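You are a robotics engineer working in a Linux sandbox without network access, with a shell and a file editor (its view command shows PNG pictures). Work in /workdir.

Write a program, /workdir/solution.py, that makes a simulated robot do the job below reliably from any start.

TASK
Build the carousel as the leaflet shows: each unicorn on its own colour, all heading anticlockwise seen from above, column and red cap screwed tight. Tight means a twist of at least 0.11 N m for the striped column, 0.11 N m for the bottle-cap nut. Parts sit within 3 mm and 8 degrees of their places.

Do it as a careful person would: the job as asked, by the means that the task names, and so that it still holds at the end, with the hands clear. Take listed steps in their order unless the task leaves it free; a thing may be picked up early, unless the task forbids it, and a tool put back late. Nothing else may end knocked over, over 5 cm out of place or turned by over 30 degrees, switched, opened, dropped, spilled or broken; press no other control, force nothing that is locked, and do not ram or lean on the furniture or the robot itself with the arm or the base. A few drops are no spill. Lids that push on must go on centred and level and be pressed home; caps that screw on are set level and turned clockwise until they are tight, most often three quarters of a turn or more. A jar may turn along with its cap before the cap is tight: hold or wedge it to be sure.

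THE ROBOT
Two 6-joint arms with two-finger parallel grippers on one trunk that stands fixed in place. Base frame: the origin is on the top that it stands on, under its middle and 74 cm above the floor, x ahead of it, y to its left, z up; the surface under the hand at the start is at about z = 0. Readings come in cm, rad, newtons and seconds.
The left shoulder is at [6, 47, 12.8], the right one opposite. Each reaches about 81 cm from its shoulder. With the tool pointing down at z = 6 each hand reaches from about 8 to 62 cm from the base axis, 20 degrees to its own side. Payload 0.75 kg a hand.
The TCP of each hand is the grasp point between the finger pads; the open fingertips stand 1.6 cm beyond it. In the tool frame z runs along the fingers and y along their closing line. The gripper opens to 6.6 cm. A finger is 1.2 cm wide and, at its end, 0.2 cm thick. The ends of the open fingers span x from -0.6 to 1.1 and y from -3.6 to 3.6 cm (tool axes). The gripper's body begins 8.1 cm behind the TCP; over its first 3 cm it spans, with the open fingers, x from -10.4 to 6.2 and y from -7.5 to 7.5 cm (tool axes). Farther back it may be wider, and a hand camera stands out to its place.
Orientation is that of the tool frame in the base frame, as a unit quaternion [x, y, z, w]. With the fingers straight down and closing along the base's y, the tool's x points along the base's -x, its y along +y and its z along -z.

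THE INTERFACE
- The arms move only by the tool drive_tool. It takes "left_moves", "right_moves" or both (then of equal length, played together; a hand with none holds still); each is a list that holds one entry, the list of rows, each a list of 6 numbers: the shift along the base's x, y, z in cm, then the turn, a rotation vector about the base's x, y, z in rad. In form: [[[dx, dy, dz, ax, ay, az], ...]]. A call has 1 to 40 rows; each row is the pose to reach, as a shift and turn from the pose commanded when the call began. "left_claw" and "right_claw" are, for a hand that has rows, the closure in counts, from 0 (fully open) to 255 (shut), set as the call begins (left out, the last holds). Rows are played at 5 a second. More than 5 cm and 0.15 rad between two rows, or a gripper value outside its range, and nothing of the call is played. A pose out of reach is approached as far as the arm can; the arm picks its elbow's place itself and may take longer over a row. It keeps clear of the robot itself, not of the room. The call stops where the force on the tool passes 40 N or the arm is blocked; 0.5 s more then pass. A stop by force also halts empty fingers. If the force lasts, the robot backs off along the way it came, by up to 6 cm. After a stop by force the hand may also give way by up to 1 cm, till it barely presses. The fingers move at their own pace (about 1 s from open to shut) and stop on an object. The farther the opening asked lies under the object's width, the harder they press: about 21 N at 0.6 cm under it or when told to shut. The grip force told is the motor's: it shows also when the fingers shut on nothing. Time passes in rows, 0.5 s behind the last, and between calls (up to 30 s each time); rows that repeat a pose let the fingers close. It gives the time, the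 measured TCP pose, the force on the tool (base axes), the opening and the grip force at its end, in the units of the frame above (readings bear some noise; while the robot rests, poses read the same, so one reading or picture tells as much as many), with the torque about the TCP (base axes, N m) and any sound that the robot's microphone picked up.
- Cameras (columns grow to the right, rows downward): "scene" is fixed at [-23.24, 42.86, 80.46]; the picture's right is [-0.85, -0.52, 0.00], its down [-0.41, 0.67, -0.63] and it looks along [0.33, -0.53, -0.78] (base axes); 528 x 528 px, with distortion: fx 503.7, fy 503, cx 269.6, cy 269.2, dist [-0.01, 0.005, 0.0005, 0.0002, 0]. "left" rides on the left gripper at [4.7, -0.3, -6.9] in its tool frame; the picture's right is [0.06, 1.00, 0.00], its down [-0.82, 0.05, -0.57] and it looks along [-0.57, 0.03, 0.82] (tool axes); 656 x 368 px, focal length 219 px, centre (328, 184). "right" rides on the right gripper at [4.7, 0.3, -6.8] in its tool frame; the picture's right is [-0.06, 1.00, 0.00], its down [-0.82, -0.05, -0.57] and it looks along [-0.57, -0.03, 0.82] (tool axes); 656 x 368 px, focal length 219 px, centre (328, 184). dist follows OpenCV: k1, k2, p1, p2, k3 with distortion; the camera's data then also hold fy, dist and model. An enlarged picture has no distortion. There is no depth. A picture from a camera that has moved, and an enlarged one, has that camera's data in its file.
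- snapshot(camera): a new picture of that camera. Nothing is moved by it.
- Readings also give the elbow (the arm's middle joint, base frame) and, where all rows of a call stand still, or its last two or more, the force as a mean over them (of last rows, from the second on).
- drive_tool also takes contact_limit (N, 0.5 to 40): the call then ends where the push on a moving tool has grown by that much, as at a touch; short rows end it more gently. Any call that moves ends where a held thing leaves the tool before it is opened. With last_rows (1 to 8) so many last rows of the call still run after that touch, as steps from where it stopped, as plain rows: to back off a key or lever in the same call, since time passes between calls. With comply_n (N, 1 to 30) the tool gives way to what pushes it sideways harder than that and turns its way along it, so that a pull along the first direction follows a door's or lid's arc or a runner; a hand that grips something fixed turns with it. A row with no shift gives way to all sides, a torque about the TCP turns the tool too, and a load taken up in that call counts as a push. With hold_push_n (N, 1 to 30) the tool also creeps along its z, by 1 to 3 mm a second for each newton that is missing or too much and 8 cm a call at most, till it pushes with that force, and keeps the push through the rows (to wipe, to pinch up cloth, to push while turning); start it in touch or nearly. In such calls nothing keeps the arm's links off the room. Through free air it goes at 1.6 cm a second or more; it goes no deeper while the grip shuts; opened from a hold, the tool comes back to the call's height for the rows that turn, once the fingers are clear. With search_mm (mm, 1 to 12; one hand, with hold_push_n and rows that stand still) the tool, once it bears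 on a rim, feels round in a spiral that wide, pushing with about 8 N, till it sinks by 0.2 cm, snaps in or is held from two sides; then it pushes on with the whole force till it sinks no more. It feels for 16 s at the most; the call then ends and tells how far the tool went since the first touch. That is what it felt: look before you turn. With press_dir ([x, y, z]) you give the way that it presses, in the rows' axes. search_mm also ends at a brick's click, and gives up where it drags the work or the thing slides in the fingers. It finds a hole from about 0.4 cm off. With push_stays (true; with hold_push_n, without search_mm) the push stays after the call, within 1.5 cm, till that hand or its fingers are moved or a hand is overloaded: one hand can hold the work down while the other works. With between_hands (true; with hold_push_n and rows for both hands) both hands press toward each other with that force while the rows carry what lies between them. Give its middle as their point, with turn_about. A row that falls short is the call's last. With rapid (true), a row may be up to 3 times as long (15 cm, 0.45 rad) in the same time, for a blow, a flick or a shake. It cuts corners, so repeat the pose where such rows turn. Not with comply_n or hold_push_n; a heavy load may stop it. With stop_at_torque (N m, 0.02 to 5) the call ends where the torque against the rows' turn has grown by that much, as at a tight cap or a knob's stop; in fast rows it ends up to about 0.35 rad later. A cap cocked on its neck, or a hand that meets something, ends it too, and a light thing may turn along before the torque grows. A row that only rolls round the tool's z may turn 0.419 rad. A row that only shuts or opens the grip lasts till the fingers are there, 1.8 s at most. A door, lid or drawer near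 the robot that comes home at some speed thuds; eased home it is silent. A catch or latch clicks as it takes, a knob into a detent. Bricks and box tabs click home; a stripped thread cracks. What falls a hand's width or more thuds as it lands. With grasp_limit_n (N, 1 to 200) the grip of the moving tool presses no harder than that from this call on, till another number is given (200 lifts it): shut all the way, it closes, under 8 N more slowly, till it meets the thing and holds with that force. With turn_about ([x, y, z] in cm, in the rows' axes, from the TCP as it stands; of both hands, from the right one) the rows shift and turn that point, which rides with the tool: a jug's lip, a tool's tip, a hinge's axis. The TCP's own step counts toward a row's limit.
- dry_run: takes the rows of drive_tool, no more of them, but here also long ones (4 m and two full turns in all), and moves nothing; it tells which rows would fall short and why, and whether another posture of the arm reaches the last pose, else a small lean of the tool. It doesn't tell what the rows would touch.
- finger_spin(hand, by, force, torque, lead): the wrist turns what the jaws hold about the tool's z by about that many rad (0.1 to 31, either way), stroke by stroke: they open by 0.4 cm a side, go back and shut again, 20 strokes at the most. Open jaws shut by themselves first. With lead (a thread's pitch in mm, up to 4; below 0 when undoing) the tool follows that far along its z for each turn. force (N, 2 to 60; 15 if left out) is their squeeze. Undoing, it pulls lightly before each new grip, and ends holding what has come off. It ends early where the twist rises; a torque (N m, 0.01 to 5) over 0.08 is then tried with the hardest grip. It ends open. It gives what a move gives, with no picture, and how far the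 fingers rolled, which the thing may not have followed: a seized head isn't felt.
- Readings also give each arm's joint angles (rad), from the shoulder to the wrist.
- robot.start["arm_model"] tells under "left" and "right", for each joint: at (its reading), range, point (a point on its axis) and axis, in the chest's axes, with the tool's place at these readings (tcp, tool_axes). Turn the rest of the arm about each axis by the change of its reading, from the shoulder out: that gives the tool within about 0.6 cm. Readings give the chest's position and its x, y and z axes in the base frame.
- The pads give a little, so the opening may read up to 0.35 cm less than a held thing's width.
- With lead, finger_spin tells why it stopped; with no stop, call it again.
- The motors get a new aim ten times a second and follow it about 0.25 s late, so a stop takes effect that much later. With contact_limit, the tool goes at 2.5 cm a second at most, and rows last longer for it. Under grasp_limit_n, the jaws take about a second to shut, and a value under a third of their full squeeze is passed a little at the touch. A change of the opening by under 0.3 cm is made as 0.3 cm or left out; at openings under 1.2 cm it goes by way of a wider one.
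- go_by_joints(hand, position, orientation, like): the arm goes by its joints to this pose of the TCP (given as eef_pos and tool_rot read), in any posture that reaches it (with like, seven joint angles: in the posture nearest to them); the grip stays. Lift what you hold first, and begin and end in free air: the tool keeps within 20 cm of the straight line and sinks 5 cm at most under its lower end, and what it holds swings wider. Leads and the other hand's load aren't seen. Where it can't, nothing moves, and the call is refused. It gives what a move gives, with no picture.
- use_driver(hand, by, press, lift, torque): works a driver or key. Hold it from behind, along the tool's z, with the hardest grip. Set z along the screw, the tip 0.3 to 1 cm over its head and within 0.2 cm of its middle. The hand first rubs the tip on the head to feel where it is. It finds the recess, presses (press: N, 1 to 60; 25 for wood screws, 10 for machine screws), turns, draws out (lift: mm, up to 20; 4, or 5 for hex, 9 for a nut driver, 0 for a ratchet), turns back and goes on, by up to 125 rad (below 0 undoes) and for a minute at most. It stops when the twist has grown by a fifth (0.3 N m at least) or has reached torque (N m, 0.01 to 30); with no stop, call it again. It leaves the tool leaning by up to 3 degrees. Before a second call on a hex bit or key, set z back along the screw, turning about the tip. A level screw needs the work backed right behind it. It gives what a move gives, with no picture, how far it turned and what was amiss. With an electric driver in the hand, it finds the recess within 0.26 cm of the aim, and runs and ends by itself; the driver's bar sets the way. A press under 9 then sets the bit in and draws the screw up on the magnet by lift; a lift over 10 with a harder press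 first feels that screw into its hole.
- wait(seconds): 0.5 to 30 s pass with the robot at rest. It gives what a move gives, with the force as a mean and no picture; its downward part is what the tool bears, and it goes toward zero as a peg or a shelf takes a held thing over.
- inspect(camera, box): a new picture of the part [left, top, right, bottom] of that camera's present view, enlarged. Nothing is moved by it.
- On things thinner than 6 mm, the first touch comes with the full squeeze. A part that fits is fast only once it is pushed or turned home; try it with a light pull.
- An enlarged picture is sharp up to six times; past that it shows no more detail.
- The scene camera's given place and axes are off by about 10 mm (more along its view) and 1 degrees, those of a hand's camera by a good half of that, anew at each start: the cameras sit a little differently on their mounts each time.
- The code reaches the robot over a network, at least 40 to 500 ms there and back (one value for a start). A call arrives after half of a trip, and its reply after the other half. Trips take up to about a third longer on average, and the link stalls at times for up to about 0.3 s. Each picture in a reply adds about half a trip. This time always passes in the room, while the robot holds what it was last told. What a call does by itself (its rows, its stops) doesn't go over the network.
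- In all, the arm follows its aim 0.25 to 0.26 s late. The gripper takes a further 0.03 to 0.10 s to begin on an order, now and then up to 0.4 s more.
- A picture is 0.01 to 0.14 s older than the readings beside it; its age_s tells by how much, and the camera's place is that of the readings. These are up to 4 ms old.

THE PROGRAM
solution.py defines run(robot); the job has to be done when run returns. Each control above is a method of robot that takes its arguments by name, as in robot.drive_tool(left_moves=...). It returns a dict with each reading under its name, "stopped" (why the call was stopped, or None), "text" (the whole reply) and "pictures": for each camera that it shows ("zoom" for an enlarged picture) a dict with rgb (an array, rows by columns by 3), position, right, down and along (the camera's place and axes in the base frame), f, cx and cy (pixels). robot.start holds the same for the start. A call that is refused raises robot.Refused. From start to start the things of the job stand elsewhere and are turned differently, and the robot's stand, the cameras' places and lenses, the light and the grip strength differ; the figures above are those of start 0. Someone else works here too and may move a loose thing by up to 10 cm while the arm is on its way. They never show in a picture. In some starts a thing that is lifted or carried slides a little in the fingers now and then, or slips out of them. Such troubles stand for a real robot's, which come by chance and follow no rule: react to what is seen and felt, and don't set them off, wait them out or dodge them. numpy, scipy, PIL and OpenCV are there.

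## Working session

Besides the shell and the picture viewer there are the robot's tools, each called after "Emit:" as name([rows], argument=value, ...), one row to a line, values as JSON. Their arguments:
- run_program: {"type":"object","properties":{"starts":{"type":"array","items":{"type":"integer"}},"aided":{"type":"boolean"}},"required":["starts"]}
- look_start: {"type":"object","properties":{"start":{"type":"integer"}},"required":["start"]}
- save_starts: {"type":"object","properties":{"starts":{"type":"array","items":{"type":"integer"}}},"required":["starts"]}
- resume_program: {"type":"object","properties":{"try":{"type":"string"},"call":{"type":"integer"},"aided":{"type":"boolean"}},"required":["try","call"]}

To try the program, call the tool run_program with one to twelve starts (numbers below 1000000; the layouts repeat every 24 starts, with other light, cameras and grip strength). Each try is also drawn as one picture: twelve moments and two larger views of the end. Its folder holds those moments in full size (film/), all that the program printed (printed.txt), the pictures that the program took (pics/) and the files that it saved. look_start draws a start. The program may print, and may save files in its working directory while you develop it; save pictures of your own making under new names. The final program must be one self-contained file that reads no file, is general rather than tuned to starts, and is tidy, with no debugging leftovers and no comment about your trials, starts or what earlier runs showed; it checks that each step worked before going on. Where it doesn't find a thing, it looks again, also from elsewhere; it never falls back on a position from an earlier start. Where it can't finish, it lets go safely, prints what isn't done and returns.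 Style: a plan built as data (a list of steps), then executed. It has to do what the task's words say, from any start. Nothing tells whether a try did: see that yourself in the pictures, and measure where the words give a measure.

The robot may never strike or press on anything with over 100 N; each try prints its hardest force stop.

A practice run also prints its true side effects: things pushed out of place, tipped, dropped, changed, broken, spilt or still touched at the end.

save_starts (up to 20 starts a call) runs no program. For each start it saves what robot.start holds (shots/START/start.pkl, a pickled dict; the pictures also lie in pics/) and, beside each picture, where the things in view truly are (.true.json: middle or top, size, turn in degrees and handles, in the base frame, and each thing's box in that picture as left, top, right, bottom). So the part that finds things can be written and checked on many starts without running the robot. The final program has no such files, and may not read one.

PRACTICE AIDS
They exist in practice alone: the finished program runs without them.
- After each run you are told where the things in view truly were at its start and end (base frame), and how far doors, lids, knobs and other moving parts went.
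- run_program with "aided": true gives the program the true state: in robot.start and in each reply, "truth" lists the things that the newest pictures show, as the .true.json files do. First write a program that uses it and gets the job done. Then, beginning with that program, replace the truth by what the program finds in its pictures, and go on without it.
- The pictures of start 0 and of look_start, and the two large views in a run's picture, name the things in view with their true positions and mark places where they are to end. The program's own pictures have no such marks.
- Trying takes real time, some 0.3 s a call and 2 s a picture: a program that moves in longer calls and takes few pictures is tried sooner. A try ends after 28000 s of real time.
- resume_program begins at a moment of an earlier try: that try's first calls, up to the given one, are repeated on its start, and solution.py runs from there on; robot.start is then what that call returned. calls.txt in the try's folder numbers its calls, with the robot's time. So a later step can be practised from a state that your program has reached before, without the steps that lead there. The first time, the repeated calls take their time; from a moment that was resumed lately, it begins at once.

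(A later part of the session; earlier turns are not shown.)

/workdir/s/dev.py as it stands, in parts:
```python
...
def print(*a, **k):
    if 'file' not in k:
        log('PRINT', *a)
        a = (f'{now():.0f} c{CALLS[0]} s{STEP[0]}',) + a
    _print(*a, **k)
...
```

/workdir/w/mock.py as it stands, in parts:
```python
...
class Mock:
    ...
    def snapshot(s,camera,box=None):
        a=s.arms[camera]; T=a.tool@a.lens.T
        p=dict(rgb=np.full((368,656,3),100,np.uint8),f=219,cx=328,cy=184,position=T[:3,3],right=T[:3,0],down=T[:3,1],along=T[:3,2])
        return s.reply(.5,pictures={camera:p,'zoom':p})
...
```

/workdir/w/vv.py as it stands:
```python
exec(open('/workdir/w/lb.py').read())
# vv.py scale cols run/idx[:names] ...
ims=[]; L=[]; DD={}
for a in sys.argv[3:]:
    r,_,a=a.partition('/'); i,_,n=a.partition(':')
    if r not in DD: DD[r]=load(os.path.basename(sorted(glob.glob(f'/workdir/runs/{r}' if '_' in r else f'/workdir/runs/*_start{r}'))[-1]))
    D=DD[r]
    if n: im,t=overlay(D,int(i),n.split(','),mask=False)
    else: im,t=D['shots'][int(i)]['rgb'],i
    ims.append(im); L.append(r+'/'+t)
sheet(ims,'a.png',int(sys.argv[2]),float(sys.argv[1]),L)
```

```bash
cd /workdir/runs; grep -n "PRINT" 047_start24/log.txt | head; awk '/== first unicorn/,/== canopy/' 047_start24/log.txt | grep -v "settle\|NO " | cut -c1-230 | tail -75
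```

```text
160:518 c246 PRINT Trouble: the carousel is not where it was.
166:534 c254 PRINT Trouble: the pink unicorn does not sit in its place.
173:555 c265 PRINT Trouble: the pink unicorn is nowhere to be seen.
180:576 c276 PRINT Trouble: the pink unicorn is nowhere to be seen.
187:598 c287 PRINT Trouble: the pink unicorn is nowhere to be seen.
188:605 c290 PRINT Not done: first unicorn on its colour; second unicorn on its colour; third unicorn on its colour; fourth unicorn on its colour; fifth unicorn on its colour; canopy on the column; cap on the stud; cap screwed tight; hands clear
189:605 c290 PRINT wall 1947
450 c216 == first unicorn on its colour
450 c217 choose 2.9 left pink unicorn
456 c220 refit pink unicorn 3x[#53 sh 0.71 sup 86 d [0.08, 0.22, 0.75] [0.3, -0.7, 0.3]]
460 c223 refit pink unicorn 1x[#54 sh 0.77 sup 129 d [-0.05, -0.03, 0.05] [0.1, 0.2, -0.2]]
463 c225 take left pink unicorn grip [-1.48, 0.0, 4.49] [0.45, 0.0, -0.89] F [0.1, 6.4, 0.0] M [-0.27, 0.06, -0.02] open 0.17
484 c230 watch [24.0, -13.0, 14.9] [-0.1, 0.7, -0.71]
484 c231 register False 5x[#55 sh 0.43 sup 75 d [0.19, -0.88, 0.1] [0.0, -0.1, -2.3]]
484 c232 register True 1x[#56 sh 0.86 sup 289 d [-0.04, -0.02, -0.05] [0.1, -0.3, -0.1]]
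484 c232 measure 12x[#56 sh 0.54 sup 58 d [-0.38, -0.0, 0.12] [-0.0, 2.7, -0.3]] off [0.14, 0.4, 2.01] [-2.3, 0.9, 0.2]
487 c234 register True 1x[#57 sh 0.84 sup 154 d [-0.15, -0.31, 0.19] [-0.1, -0.1, -2.5]]
487 c235 register True 1x[#58 sh 0.85 sup 283 d [0.11, 0.29, -0.24] [0.1, -0.3, 2.4]]
487 c235 measure 1x[#57,58 sh 0.67 sup 129 d [0.36, 0.02, -0.08] [0.1, -2.1, -0.0]] off [0.02, 0.03, 1.91] [1.8, -0.8, 2.2]
491 c237 line_up 
496 c238 press_to True to -0.29 at 0.35 F [-2.8, 4.1, -2.7] M [-0.22, -0.13, 0.12] open 0.17
496 c238 insert [-0.02, -0.02, 0.35] [-0.2, 0.1, -0.0] F [-2.8, 4.1, -2.7] M [-0.22, -0.13, 0.12] open 0.17
505 c241 turn_deck deck [17.65, -3.79, 4.47] yaw -67.3 tilt [-0.1, 0.1] F [-0.1, 3.0, -0.1] M [0.21, -0.03, -0.06] open 0.17
506 c242 STOPPED left ['put_on', 'release', 'let_go', 'set_opening', 'command'] None F [2.9, -6.8, 3.2] M [0.29, -0.05, -0.11] open 1.98 ['heard: thud']
518 c245 watch [21.7, -18.1, 14.8] [-0.15, 0.85, -0.5]
518 c246 register False 5x[#59 sh 0.21 sup 58 d [-0.02, 0.18, -0.23] [0.3, -0.3, -0.1]]
518 c246 check_seat FAILED the carousel is not where it was 
518 c246 PRINT Trouble: the carousel is not where it was.
518 c246 == recover
529 c252 search deck 1 [0.82, 0.31] [17.72, -3.7, 4.3] yaw -49.1 tilt [0.1, -0.0] 
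534 c253 watch [23.1, -17.1, 14.2] [-0.13, 0.85, -0.51]
534 c254 register True 1x[#61 sh 0.71 sup 203 d [-0.08, 0.08, -0.06] [0.2, -0.5, -0.1]]
534 c254 check_seat FAILED the pink unicorn does not sit in its place 4x[#61 sh 0.01 sup 3 d [-0.0, 0.0, -0.05] [0.1, -0.0, 0.1]]
534 c254 PRINT Trouble: the pink unicorn does not sit in its place.
534 c254 == recover
544 c259 search deck 1 [0.83, 0.36] [17.74, -3.7, 4.32] yaw -49.1 tilt [0.0, -0.0] 
546 c261 search pink unicorn 1 [0.1, 0.52] [28.05, -11.23, 0.46] yaw -177.5 tilt [-0.1, -0.0] 
550 c263 search pink unicorn 2 [0.08, 0.31] [28.18, -11.24, 0.52] yaw -161.4 tilt [0.2, 0.2] 
555 c265 search pink unicorn 3 [0.06, 0.26] [25.6, -8.67, 0.4] yaw 174.3 tilt [-0.0, -0.1] 
555 c265 search pink unicorn 3 [0.06, 0.26] [25.6, -8.67, 0.4] yaw 174.3 tilt [-0.0, -0.1] 
555 c265 PRINT Trouble: the pink unicorn is nowhere to be seen.
555 c265 == recover
565 c270 search deck 1 [0.83, 0.36] [17.73, -3.69, 4.32] yaw -49.1 tilt [-0.0, 0.0] 
567 c272 search pink unicorn 1 [0.1, 0.57] [28.01, -11.25, 0.43] yaw -177.5 tilt [-0.1, -0.1] 
571 c274 search pink unicorn 2 [0.08, 0.33] [28.08, -11.17, 0.31] yaw 179.4 tilt [-0.1, 0.0] 
576 c276 search pink unicorn 3 [0.06, 0.25] [25.62, -8.63, 0.3] yaw 174.1 tilt [0.0, -0.0] 
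576 c276 search pink unicorn 3 [0.06, 0.25] [25.62, -8.63, 0.3] yaw 174.1 tilt [0.0, -0.0] 
576 c276 PRINT Trouble: the pink unicorn is nowhere to be seen.
576 c276 == recover
586 c281 search deck 1 [0.83, 0.36] [17.7, -3.69, 4.31] yaw -49.0 tilt [-0.0, -0.0] 
588 c283 search pink unicorn 1 [0.09, 0.58] [27.99, -11.19, 0.45] yaw 179.5 tilt [-0.0, 0.0] 
592 c285 search pink unicorn 2 [0.09, 0.34] [28.18, -11.19, 0.53] yaw -162.8 tilt [0.0, 0.1] 
598 c287 search pink unicorn 3 [0.06, 0.24] [28.17, -11.18, 0.57] yaw -163.4 tilt [-0.0, -0.0] 
598 c287 search pink unicorn 3 [0.06, 0.24] [28.17, -11.18, 0.57] yaw -163.4 tilt [-0.0, -0.0] 
598 c287 PRINT Trouble: the pink unicorn is nowhere to be seen.
605 c290 PRINT Not done: first unicorn on its colour; second unicorn on its colour; third unicorn on its colour; fourth unicorn on its colour; fifth unicorn on its colour; canopy on the column; cap on the stud; cap screwed tight; 
605 c290 PRINT wall 1947
```

```bash
cd /workdir; sed -n 236,243p runs/047_start24/calls.txt; cat > solution.py <<'EOF'
def run(robot):
    print(robot.start['left_eef_pos'], robot.start['left_wrist_force'])
    for cam in ('left', 'right'):
        r = robot.snapshot(camera=cam)
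        for t in r['truth']:
            if 'pink' in t['name'] or 'deck' in t['name']:
                print(cam, {k: v for k, v in t.items() if k != 'box'})
EOF
```

```text
236 488.7 s drive_tool
237 491.1 s drive_tool
238 496.0 s drive_tool
239 496.1 s dry_run
240 501.5 s drive_tool
241 504.8 s drive_tool
242 506.2 s drive_tool
243 508.0 s drive_tool
```

Emit:
resume_program(try="047_start24", call=238, aided=true)

```text
start 24: the program ran to its end; ended at 496 s after 2 calls; force stops 0; side effects: uc pink is still touched; picture: runs/050_start24/film.png
truly, at the start (base frame, cm): carousel base middle [17.3, -3.3, 3.8], turned 42.0 degrees; wooden spacer middle [-1.3, 25.5, 1.2], turned 87.0 degrees; carousel deck middle [4.5, -29.4, 1.6], turned 94.0 degrees; pink carousel unicorn middle [8.5, 24.2, 4.2], turned -95.0 degrees; yellow carousel unicorn middle [2.5, 24.7, 4.2], turned -95.0 degrees; green carousel unicorn middle [14.5, 23.7, 4.2], turned -95.0 degrees; blue carousel unicorn middle [7.8, 15.2, 4.2], turned -95.0 degrees; purple carousel unicorn middle [13.7, 14.8, 4.2], turned -95.0 degrees; striped canopy middle [21.7, -31.0, 3.0], turned -88.0 degrees; striped column middle [21.8, 14.1, 6.8], turned 85.0 degrees; bottle-cap nut middle [21.6, 26.8, 1.3], turned 143.0 degrees; carousel leaflet middle [46.6, -3.6, 13.3], turned -101.0 degrees; rider board middle [12.7, 19.4, 1.1], turned -95.0 degrees; canopy board middle [12.0, -25.9, 0.3], turned -91.0 degrees
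truly, at the end (base frame, cm): carousel base middle [18.3, -3.7, 3.8], turned 35.0 degrees; carousel deck middle [18.2, -3.6, 5.4], turned 69.0 degrees; pink carousel unicorn middle [23.5, -5.7, 8.6], turned 68.0 degrees; yellow carousel unicorn middle [2.5, 24.7, 4.2], turned -94.0 degrees; green carousel unicorn middle [14.5, 23.8, 4.2], turned -94.0 degrees; blue carousel unicorn middle [7.8, 15.3, 4.2], turned -94.0 degrees; purple carousel unicorn middle [13.8, 14.8, 4.2], turned -94.0 degrees; striped canopy middle [21.7, -31.0, 3.0], turned -88.0 degrees; striped column middle [18.3, -3.7, 12.7], turned 85.0 degrees; bottle-cap nut middle [21.5, 26.9, 1.3], turned 143.0 degrees; carousel leaflet middle [46.6, -3.6, 13.3], turned -101.0 degrees; canopy board middle [12.0, -25.9, 0.3], turned -91.0 degrees; rider board middle [12.6, 19.4, 1.1], turned -94.0 degrees
[23.56, -5.65, 10.31] [-2.4, 3.2, -2.3]
left {'name': 'carousel deck', 'centre': [18.2, -3.6, 5.4], 'size': [13.8, 13.9, 2.0], 'yaw': 69.0, 'tilt': 0, 'foot_top_z': [4.4, 6.4]}
left {'name': 'pink carousel unicorn', 'centre': [23.5, -5.7, 8.6], 'size': [4.8, 0.4, 7.1], 'yaw': 68.0, 'tilt': 1, 'foot_top_z': [5.1, 12.2]}
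right {'name': 'carousel deck', 'centre': [18.2, -3.6, 5.4], 'size': [13.8, 13.9, 2.0], 'yaw': 69.0, 'tilt': 0, 'foot_top_z': [4.4, 6.4]}
right {'name': 'pink carousel unicorn', 'centre': [23.5, -5.7, 8.6], 'size': [4.8, 0.4, 7.1], 'yaw': 68.0, 'tilt': 1, 'foot_top_z': [5.1, 12.2]}
```

Emit:
resume_program(try="047_start24", call=241, aided=true)

```text
start 24: the program ran to its end; ended at 505 s after 2 calls; force stops 0; side effects: uc pink is still touched; picture: runs/051_start24/film.png
truly, at the start (base frame, cm): carousel base middle [17.3, -3.3, 3.8], turned 42.0 degrees; wooden spacer middle [-1.3, 25.5, 1.2], turned 87.0 degrees; carousel deck middle [4.5, -29.4, 1.6], turned 94.0 degrees; pink carousel unicorn middle [8.5, 24.2, 4.2], turned -95.0 degrees; yellow carousel unicorn middle [2.5, 24.7, 4.2], turned -95.0 degrees; green carousel unicorn middle [14.5, 23.7, 4.2], turned -95.0 degrees; blue carousel unicorn middle [7.8, 15.2, 4.2], turned -95.0 degrees; purple carousel unicorn middle [13.7, 14.8, 4.2], turned -95.0 degrees; striped canopy middle [21.7, -31.0, 3.0], turned -88.0 degrees; striped column middle [21.8, 14.1, 6.8], turned 85.0 degrees; bottle-cap nut middle [21.6, 26.8, 1.3], turned 143.0 degrees; carousel leaflet middle [46.6, -3.6, 13.3], turned -101.0 degrees; rider board middle [12.7, 19.4, 1.1], turned -95.0 degrees; canopy board middle [12.0, -25.9, 0.3], turned -91.0 degrees
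truly, at the end (base frame, cm): carousel base middle [18.3, -3.7, 3.8], turned 35.0 degrees; carousel deck middle [18.3, -3.6, 5.4], turned 39.0 degrees; pink carousel unicorn middle [20.7, -8.9, 9.3], turned 23.0 degrees; yellow carousel unicorn middle [2.5, 24.7, 4.2], turned -94.0 degrees; green carousel unicorn middle [14.5, 23.8, 4.2], turned -94.0 degrees; blue carousel unicorn middle [7.8, 15.3, 4.2], turned -94.0 degrees; purple carousel unicorn middle [13.8, 14.8, 4.2], turned -94.0 degrees; striped canopy middle [21.7, -31.0, 3.0], turned -88.0 degrees; striped column middle [18.3, -3.7, 12.7], turned 85.0 degrees; bottle-cap nut middle [21.5, 26.9, 1.3], turned 143.0 degrees; canopy board middle [12.0, -25.9, 0.3], turned -91.0 degrees; carousel leaflet middle [46.6, -3.6, 13.3], turned -101.0 degrees; rider board middle [12.6, 19.4, 1.1], turned -94.0 degrees
[20.9, -9.07, 11.0] [-1.1, 2.0, 0.1]
left {'name': 'carousel deck', 'centre': [18.3, -3.6, 5.4], 'size': [13.8, 13.9, 2.0], 'yaw': 39.0, 'tilt': 0, 'foot_top_z': [4.4, 6.4]}
left {'name': 'pink carousel unicorn', 'centre': [20.7, -8.9, 9.3], 'size': [4.8, 0.4, 7.1], 'yaw': 23.0, 'tilt': 1, 'foot_top_z': [5.7, 12.9]}
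right {'name': 'carousel deck', 'centre': [18.3, -3.6, 5.4], 'size': [13.8, 13.9, 2.0], 'yaw': 39.0, 'tilt': 0, 'foot_top_z': [4.4, 6.4]}
right {'name': 'pink carousel unicorn', 'centre': [20.7, -8.9, 9.3], 'size': [4.8, 0.4, 7.1], 'yaw': 23.0, 'tilt': 1, 'foot_top_z': [5.7, 12.9]}
```

```bash
cd /workdir/w; grep -h "check_seat" ../runs/047_start*/log.txt | grep -o "check_seat [a-z]* [a-z]* *[0-9]*x\[#[0-9]* sh [0-9.]* sup [0-9]* d \[[^]]*\] \[[^]]*\]" | awk '{for(i=1;i<=NF;i++) if($i=="sh") print $2,$(i+1),$(i+3),$(i+7),$(i+8),$(i+9)}' | sort -k1,1 -k2,2n | awk '{a[$1]=a[$1]" "$2"/"$3"/"$4} END{for(k in a) print k,a[k]}' | tr -d ']'; python3 vv.py 1.4 2 047_start29/78:blue 047_start29/78 && echo ok
```

```text
column  0.83/116/0.11 0.84/119/0.12 0.85/121/0.13 0.88/125/0.12 0.89/126/0.08 0.90/123/0.13 0.90/127/0.11 0.90/128/0.13 0.90/128/0.1 0.91/128/0.13 0.92/132/0.12 0.93/132/0.1
spacer  0.74/49/-0.07 0.76/53/-0.06 0.77/53/-0.06 0.78/49/-0.02 0.79/49/-0.03 0.79/53/-0.06 0.79/54/-0.08 0.79/56/-0.07 0.80/56/-0.04 0.82/55/-0.03 0.83/55/-0.07 0.84/55/-0.04
cap  0.75/49/-0.04 0.76/49/-0.04 0.77/49/-0.03 0.80/52/-0.01 0.84/55/-0.02 0.85/55/-0.01 0.85/55/-0.01 0.86/55/0.03 0.86/56/-0.02 0.95/61/0.0 0.95/62/0.02 0.96/62/0.0
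purple  0.73/163/0.03 0.73/95/0.06 0.74/104/0.05 0.74/196/0.03 0.74/202/0.04 0.74/97/0.03 0.78/132/0.01 0.78/217/0.03 0.79/190/0.02 0.79/209/0.02 0.80/211/0.02
yellow  0.73/117/0.03 0.79/51/0.03 0.80/125/0.04 0.81/127/0.07 0.81/91/-0.05 0.81/97/0.06 0.82/107/0.06 0.82/108/0.05 0.85/104/0.02 0.88/114/0.02 0.92/224/0.03
pink  0.73/201/0.06 0.76/134/0.03 0.78/211/0.04 0.80/108/0.02 0.82/98/0.03 0.83/217/0.04 0.83/50/0.06 0.85/112/0.05 0.85/206/0.02 0.87/196/0.03 0.88/238/0.04
deck  0.51/175/-0.04 0.83/281/-0.05 0.90/293/-0.05 0.92/333/-0.05 0.92/336/-0.05 0.92/341/-0.05 0.92/344/-0.05 0.93/316/-0.05 0.93/360/-0.05 0.94/348/-0.05 0.95/345/-0.06 0.95/354/-0.05
canopy  0.64/133/-0.34 0.67/126/0.02 0.68/131/0.09 0.69/146/0.05 0.73/146/-0.31 0.73/153/-0.01 0.74/132/0.12 0.82/168/0.03 0.83/168/0.04 0.83/169/0.09
green  0.78/102/0.05 0.80/82/0.03 0.81/105/0.09 0.83/156/0.02 0.85/225/0.01 0.85/74/0.11 0.86/107/0.06 0.86/231/0.02 0.87/244/0.03 0.88/116/0.04 0.91/105/0.04
blue  0.58/69/-0.0 0.72/116/0.03 0.72/87/0.03 0.73/90/0.06 0.78/179/0.01 0.78/95/0.06 0.81/184/0.03 0.84/216/0.03 0.85/227/0.03 0.90/80/0.03
ok
```

View /workdir/w/a.png

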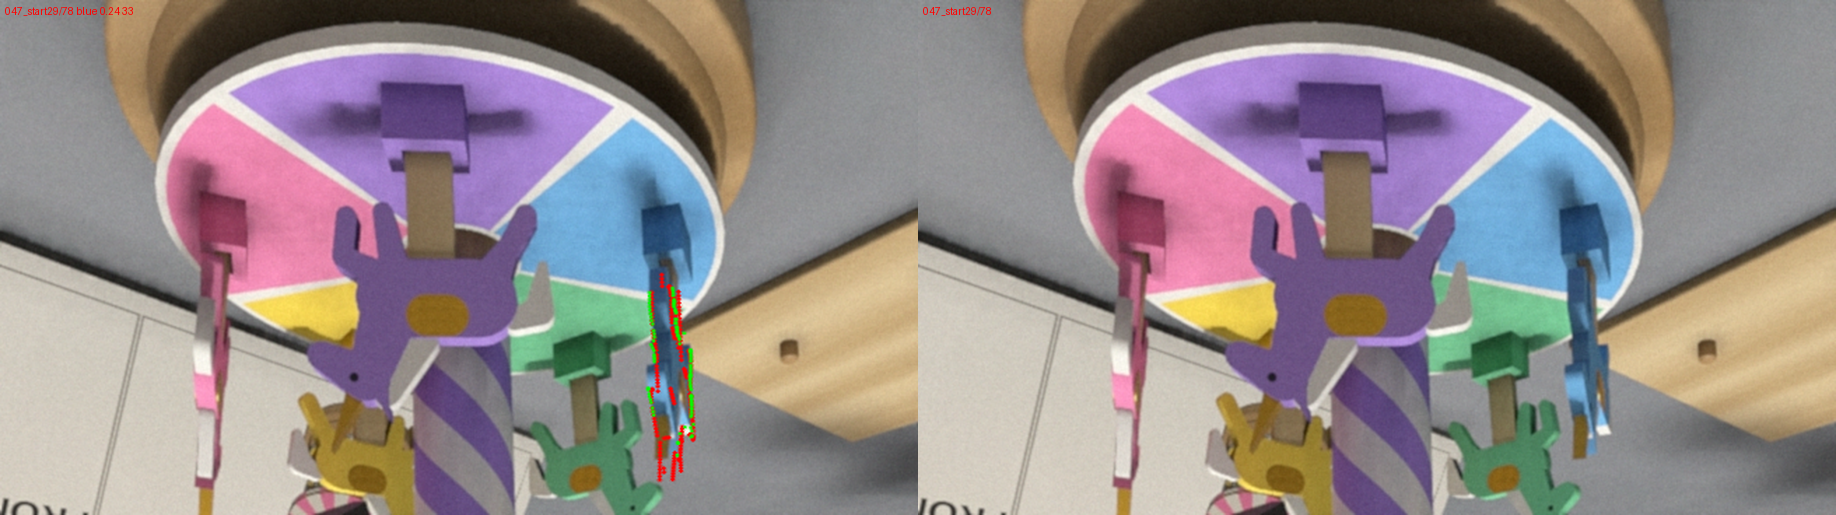

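```bash
cd /workdir/w; grep -h "search column" ../runs/047_start*/log.txt | awk '{print $6,$7,$8}' | tr '\n' ' '; echo; awk '/== finding the parts/,/== spacer/' ../runs/047_start31/log.txt | cut -c1-150 | grep -v settle | head -40;  awk '/== cap on/,/== cap screwed/' ../runs/047_start31/log.txt | cut -c1-220
```

```text
[0.36, 0.87] [21.36, [0.79, 0.94] [23.06, [0.71, 0.87] [22.07, [0.27, 0.88] [24.2, [0.26, 0.86] [24.5, [0.3, 0.96] [24.19, [0.0, 0.0] None [0.71, 0.86] [24.85, [0.79, 0.94] [23.55, [0.54, 0.91] [22.25, [0.31, 0.87] [24.04, [0.73, 0.97] [24.66, [0.73, 0.93] [22.78, [0.7, 0.85] [20.54, [0.67, 0.84] [21.05, [0.7, 0.94] [21.06, [0.74, 1.0] [22.4, 
97 c44 == finding the parts
154 c64 search deck 4 [0.95, 0.88] [2.68, -29.28, 0.13] yaw -57.8 tilt [0.5, -3.6] 
154 c64 search canopy 4 [0.87, 0.99] [22.84, -20.37, 0.27] yaw -0.0 tilt [-0.3, -0.1] 
154 c64 search column 4 [0.27, 0.88] [24.2, 19.69, 0.77] yaw 0.0 tilt [0.1, 0.1] 
170 c70 search column 7 [0.26, 0.86] [24.5, 20.16, 0.82] yaw -0.0 tilt [-0.7, 0.8] 
170 c70 PRINT Trouble: the column is nowhere to be seen.
170 c70 == recover
236 c93 search deck 4 [0.0, 0.0] None 
236 c93 search deck 4 [0.96, 0.88] [2.71, -29.26, 0.3] yaw -57.6 tilt [0.4, -4.4] 
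236 c93 search canopy 4 [0.0, 0.0] None 
236 c93 search canopy 4 [0.81, 0.98] [22.78, -20.37, 0.32] yaw -0.0 tilt [-0.0, -0.2] 
236 c93 search column 4 [0.3, 0.96] [24.19, 19.67, 0.81] yaw -0.0 tilt [-0.0, 0.2] 
236 c93 search column 4 [0.0, 0.0] None 
250 c99 search column 7 [0.71, 0.86] [24.85, 19.66, 0.28] yaw -0.0 tilt [0.4, -0.8] 
250 c99 search pink unicorn 7 [0.7, 0.35] [10.38, 28.0, 0.43] yaw -87.6 tilt [-0.8, 0.3] 
250 c99 search yellow unicorn 7 [0.65, 0.8] [4.37, 27.79, 0.44] yaw -87.8 tilt [-1.3, -0.3] 
250 c99 search green unicorn 7 [0.56, 0.38] [16.38, 28.31, 0.34] yaw -89.1 tilt [-0.1, -0.2] 
274 c106 search blue unicorn 10 [0.69, 0.39] [10.79, 18.84, 0.48] yaw -88.3 tilt [-0.6, 0.2] 
274 c106 search purple unicorn 10 [0.69, 0.78] [16.91, 19.07, 0.44] yaw -87.6 tilt [-1.3, 0.8] 
274 c106 search cap 10 [0.46, 0.79] [22.78, 38.42, 0.39] yaw 0.0 tilt [1.4, 1.9] 
274 c106 search spacer 10 [0.82, 0.93] [0.49, 30.17, 0.12] yaw -0.0 tilt [-21.6, -0.7] 
274 c106 == spacer on the stud
1054 c421 == cap on the stud
1054 c422 choose 3.8 left cap
1060 c424 refit cap 1x[#109 sh 0.99 sup 57 d [0.14, 0.5, 0.11] [-1.6, -4.6, 0.2]]
1065 c426 settle n1 [0.11, -0.12, 0.19] [-0.2, -0.3, -0.1]
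1065 c427 refit cap 1x[#110 sh 0.95 sup 62 d [-0.02, -0.04, -0.16] [-1.0, -0.0, -0.1]]
1068 c428 settle n1 [0.09, -0.04, 0.01] [-0.1, -0.1, -0.0]
1070 c429 take FAILED the fingers missed the cap 
1070 c429 PRINT Trouble: the fingers missed the cap.
1070 c429 == recover
1083 c436 search canopy 1 [0.76, 0.31] [19.32, -0.02, 13.2] yaw -0.0 tilt [0.4, -0.3] 
1088 c438 search cap 1 [0.72, 0.75] [20.28, 43.33, 0.55] yaw 0.0 tilt [-2.2, -1.3] 
1088 c439 clears_itself NO [20.5, 43.2, 2.5] [0.04, 0.02, -1.0]
1088 c440 clears_itself NO [20.4, 43.1, 2.5] [0.04, 0.02, -1.0]
1088 c441 clears_itself NO [20.5, 43.4, 2.5] [0.04, 0.02, -1.0]
1088 c442 choose 3.5 left cap
1094 c444 refit cap 1x[#113 sh 0.96 sup 58 d [0.09, -0.21, 0.03] [0.2, -4.7, -0.1]]
1099 c446 settle n1 [0.09, -0.08, 0.21] [-0.2, -0.2, 0.2]
1099 c447 refit cap 1x[#114 sh 0.89 sup 62 d [0.02, -0.01, -0.2] [-0.8, 3.3, -0.0]]
1109 c453 settle n6 [-0.03, 0.07, 0.8] [-0.1, -0.0, -0.1] q [0.32, -0.51, 2.76, -0.07, 0.88, 0.36]
1109 c453 take FAILED the left hand does not get to its place 
1109 c453 PRINT Trouble: the left hand does not get to its place.
1109 c453 == recover
1121 c459 search canopy 1 [0.73, 0.5] [19.35, -0.01, 13.24] yaw -0.0 tilt [-0.2, 0.2] 
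1127 c461 search cap 1 [0.74, 0.75] [20.16, 43.33, 0.36] yaw 0.0 tilt [-1.5, -1.2] 
1127 c462 clears_itself NO [20.3, 43.1, 2.3] [0.03, 0.02, -1.0]
1127 c463 clears_itself NO [20.4, 43.1, 2.3] [0.03, 0.02, -1.0]
1127 c464 clears_itself NO [20.4, 43.4, 2.3] [0.03, 0.02, -1.0]
1127 c465 clears_itself NO [20.1, 43.3, 2.4] [-0.16, -0.16, -0.97]
1127 c466 choose 2.8 left cap
1133 c468 refit cap 1x[#117 sh 0.95 sup 58 d [0.21, -0.14, 0.16] [-1.2, -3.5, -0.1]]
1138 c470 settle n1 [0.19, -0.03, 0.11] [-0.1, -0.4, 0.1]
1138 c471 refit cap 1x[#118 sh 0.84 sup 58 d [0.05, -0.01, -0.17] [-0.8, 2.1, -0.1]]
1140 c472 settle n1 [0.05, -0.04, 0.11] [-0.1, -0.1, 0.1]
1143 c473 take left cap grip [0.37, 0.0, 2.06] [-0.0, 0.0, -1.0] F [1.3, -1.3, 2.5] M [0.0, 0.17, 0.01] open 2.94
1146 c475 check_load 1x[#119 sh 0.96 sup 45 d [-0.03, -0.01, 0.15] [0.4, 2.7, -0.0]] part [20.24, 43.18, 4.92] yaw -0.3 tilt [0.4, 0.3] TRUE [19.6, 43.1, 5.4] 76.0 1
1152 c477 check_load 1x[#120 sh 0.93 sup 45 d [0.03, 0.01, -0.03] [-1.4, 1.4, 0.1]] part [19.41, 0.04, 20.34] yaw -75.0 tilt [-1.5, -1.4] TRUE [18.1, -0.3, 20.8] 1.0 1
1155 c478 settle n1 [0.05, -0.05, -0.11] [0.1, -0.1, -0.1]
1160 c479 watch [9.3, -10.7, 24.0] [0.51, 0.5, -0.7]
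1160 c480 register True 1x[#121 sh 0.79 sup 80 d [0.16, 0.02, 0.03] [-0.1, 0.3, -0.0]]
1160 c481 register True 4x[#122 sh 0.70 sup 156 d [-0.32, 0.03, 0.09] [-0.3, -0.1, 0.0]]
1160 c481 measure 1x[#121,122 sh 0.62 sup 57 d [-0.08, 0.01, 0.24] [-0.4, -0.3, 0.0]] off [-0.09, -0.15, 1.46] [-0.1, -0.8, -15.0]
1163 c482 settle n1 [-0.01, 0.0, 0.05] [-0.1, 0.1, 0.1]
1163 c482 line_up 
1166 c483 press_to True to -0.37 at 0.32 F [-0.6, 0.9, -0.5] M [-0.36, -0.1, 0.02] open 2.94
1166 c483 insert [-0.08, -0.08, 0.32] [-0.4, -0.2, -14.9] F [-0.6, 0.9, -0.5] M [-0.36, -0.1, 0.02] open 2.94
1176 c487 watch [12.8, -7.4, 24.7] [0.41, 0.4, -0.82]
1176 c488 register True 4x[#123 sh 0.78 sup 140 d [-0.45, 0.11, 0.21] [-0.1, -0.3, 0.0]]
1176 c488 check_seat cap 1x[#123 sh 0.85 sup 55 d [-0.02, -0.02, -0.01] [1.3, -1.6, 0.0]] [19.22, -0.33, 18.19] yaw -75.0 tilt [-0.1, 0.3] TRUE [18.1, -0.2, 19.1] 1.0 0 base TRUE [18.1, -0.2, 3.8] -79.0 0
1176 c488 == cap screwed tight
```

```bash
cd /workdir/w; awk '/== cap on/,/== cap screwed/' ../runs/047_start26/log.txt | cut -c1-200 | head -70
```

```text
817 c361 == cap on the stud
817 c362 clears_itself NO [9.0, 33.7, 2.0] [-0.56, 0.13, -0.82]
817 c363 clears_itself NO [8.5, 33.6, 2.0] [0.38, 0.33, -0.86]
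817 c364 clears_itself NO [9.0, 33.7, 1.9] [-0.58, -0.02, -0.82]
817 c365 clears_itself NO [8.4, 33.5, 1.9] [0.45, 0.4, -0.8]
817 c366 clears_itself NO [8.9, 33.6, 2.0] [-0.5, 0.28, -0.82]
817 c367 clears_itself NO [8.9, 33.7, 2.0] [-0.46, 0.1, -0.88]
817 c368 clears_itself NO [8.4, 33.4, 1.9] [0.33, 0.5, -0.8]
817 c369 clears_itself NO [8.9, 33.5, 2.0] [-0.4, 0.4, -0.82]
817 c370 clears_itself NO [8.5, 33.4, 1.9] [0.18, 0.56, -0.81]
817 c371 clears_itself NO [8.8, 33.6, 2.0] [-0.41, 0.22, -0.89]
817 c372 clears_itself NO [8.7, 33.5, 2.0] [-0.22, 0.41, -0.89]
817 c373 clears_itself NO [8.5, 33.5, 2.0] [0.28, 0.41, -0.87]
817 c374 clears_itself NO [8.8, 33.6, 2.0] [-0.33, 0.33, -0.89]
817 c375 clears_itself NO [8.3, 33.6, 1.9] [0.55, 0.28, -0.79]
817 c376 clears_itself NO [8.9, 33.7, 2.0] [-0.47, -0.03, -0.88]
817 c377 clears_itself NO [8.6, 33.5, 2.0] [0.16, 0.46, -0.88]
817 c377 choose -9.0 None None
817 c377 make_way 
817 c377 clears_itself NO [9.0, 33.7, 2.0] [-0.56, 0.13, -0.82]
817 c377 clears_itself NO [8.5, 33.6, 2.0] [0.38, 0.33, -0.86]
817 c377 clears_itself NO [9.0, 33.7, 1.9] [-0.58, -0.02, -0.82]
817 c377 clears_itself NO [8.4, 33.5, 1.9] [0.45, 0.4, -0.8]
817 c377 clears_itself NO [8.9, 33.6, 2.0] [-0.5, 0.28, -0.82]
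817 c377 clears_itself NO [8.9, 33.7, 2.0] [-0.46, 0.1, -0.88]
817 c377 clears_itself NO [8.4, 33.4, 1.9] [0.33, 0.5, -0.8]
817 c377 clears_itself NO [8.9, 33.5, 2.0] [-0.4, 0.4, -0.82]
817 c377 clears_itself NO [8.5, 33.4, 1.9] [0.18, 0.56, -0.81]
817 c377 clears_itself NO [8.8, 33.6, 2.0] [-0.41, 0.22, -0.89]
817 c377 clears_itself NO [8.7, 33.5, 2.0] [-0.22, 0.41, -0.89]
817 c377 clears_itself NO [8.5, 33.5, 2.0] [0.28, 0.41, -0.87]
817 c377 clears_itself NO [8.8, 33.6, 2.0] [-0.33, 0.33, -0.89]
817 c377 clears_itself NO [8.3, 33.6, 1.9] [0.55, 0.28, -0.79]
817 c377 clears_itself NO [8.9, 33.7, 2.0] [-0.47, -0.03, -0.88]
817 c377 clears_itself NO [8.6, 33.5, 2.0] [0.16, 0.46, -0.88]
817 c377 choose -9.0 None None
817 c377 PRINT Trouble: no hand can get at the cap.
817 c377 == recover
829 c382 search canopy 1 [0.79, 0.19] [19.82, -0.11, 13.25] yaw -0.0 tilt [-0.2, 0.2] 
833 c384 search cap 1 [0.0, 0.0] None 
837 c386 search cap 2 [0.78, 0.59] [8.18, 33.89, 0.57] yaw -0.0 tilt [1.9, -2.4] 
837 c387 clears_itself NO [8.1, 33.6, 2.5] [0.32, 0.39, -0.86]
837 c388 clears_itself NO [8.5, 33.8, 2.5] [-0.51, 0.16, -0.84]
837 c389 clears_itself NO [8.1, 33.6, 2.5] [0.22, 0.47, -0.86]
837 c390 clears_itself NO [8.0, 33.6, 2.5] [0.4, 0.46, -0.79]
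837 c391 clears_itself NO [8.6, 33.8, 2.5] [-0.63, 0.03, -0.78]
837 c392 clears_itself NO [8.6, 33.7, 2.5] [-0.61, 0.19, -0.77]
837 c393 clears_itself NO [8.1, 33.5, 2.5] [0.27, 0.55, -0.79]
837 c394 clears_itself NO [8.6, 33.6, 2.5] [-0.55, 0.33, -0.77]
837 c395 clears_itself NO [8.5, 33.7, 2.5] [-0.46, 0.29, -0.84]
837 c396 clears_itself NO [8.1, 33.5, 2.5] [0.13, 0.61, -0.78]
837 c397 clears_itself NO [8.5, 33.6, 2.5] [-0.45, 0.46, -0.77]
837 c398 clears_itself NO [8.2, 33.6, 2.5] [0.1, 0.52, -0.85]
837 c399 clears_itself NO [8.4, 33.6, 2.5] [-0.38, 0.39, -0.84]
837 c400 clears_itself NO [7.9, 33.6, 2.5] [0.49, 0.33, -0.8]
837 c401 choose 0.8 left cap
846 c403 refit cap 1x[#87 sh 0.88 sup 64 d [0.37, -0.53, -0.44] [-2.6, 0.3, 0.1]]
852 c406 settle n2 [0.11, 0.08, 0.05] [-0.0, 0.0, 0.2]
852 c407 refit cap 1x[#88 sh 0.89 sup 66 d [0.07, -0.03, -0.01] [-0.2, -1.8, 0.0]]
852 c407 settle n0 [0.1, 0.09, 2.05] [0.2, 1.8, 0.2]
852 c407 take FAILED the left hand cannot reach that far 
852 c407 PRINT Trouble: the left hand cannot reach that far.
852 c407 == recover
866 c414 search canopy 1 [0.75, 0.18] [19.83, -0.1, 13.22] yaw -0.0 tilt [-0.1, 0.2] 
871 c416 search cap 1 [0.0, 0.0] None 
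874 c418 search cap 2 [0.78, 0.61] [8.21, 33.89, 0.54] yaw -0.0 tilt [0.0, -1.8] 
874 c419 clears_itself NO [8.4, 33.8, 2.5] [-0.48, 0.16, -0.86]
874 c420 clears_itself NO [8.0, 33.7, 2.5] [0.35, 0.38, -0.85]
874 c420 clears_itself NO [8.6, 33.7, 2.5] [-0.58, 0.18, -0.79]
874 c421 clears_itself NO [8.0, 33.6, 2.5] [0.43, 0.45, -0.79]
```

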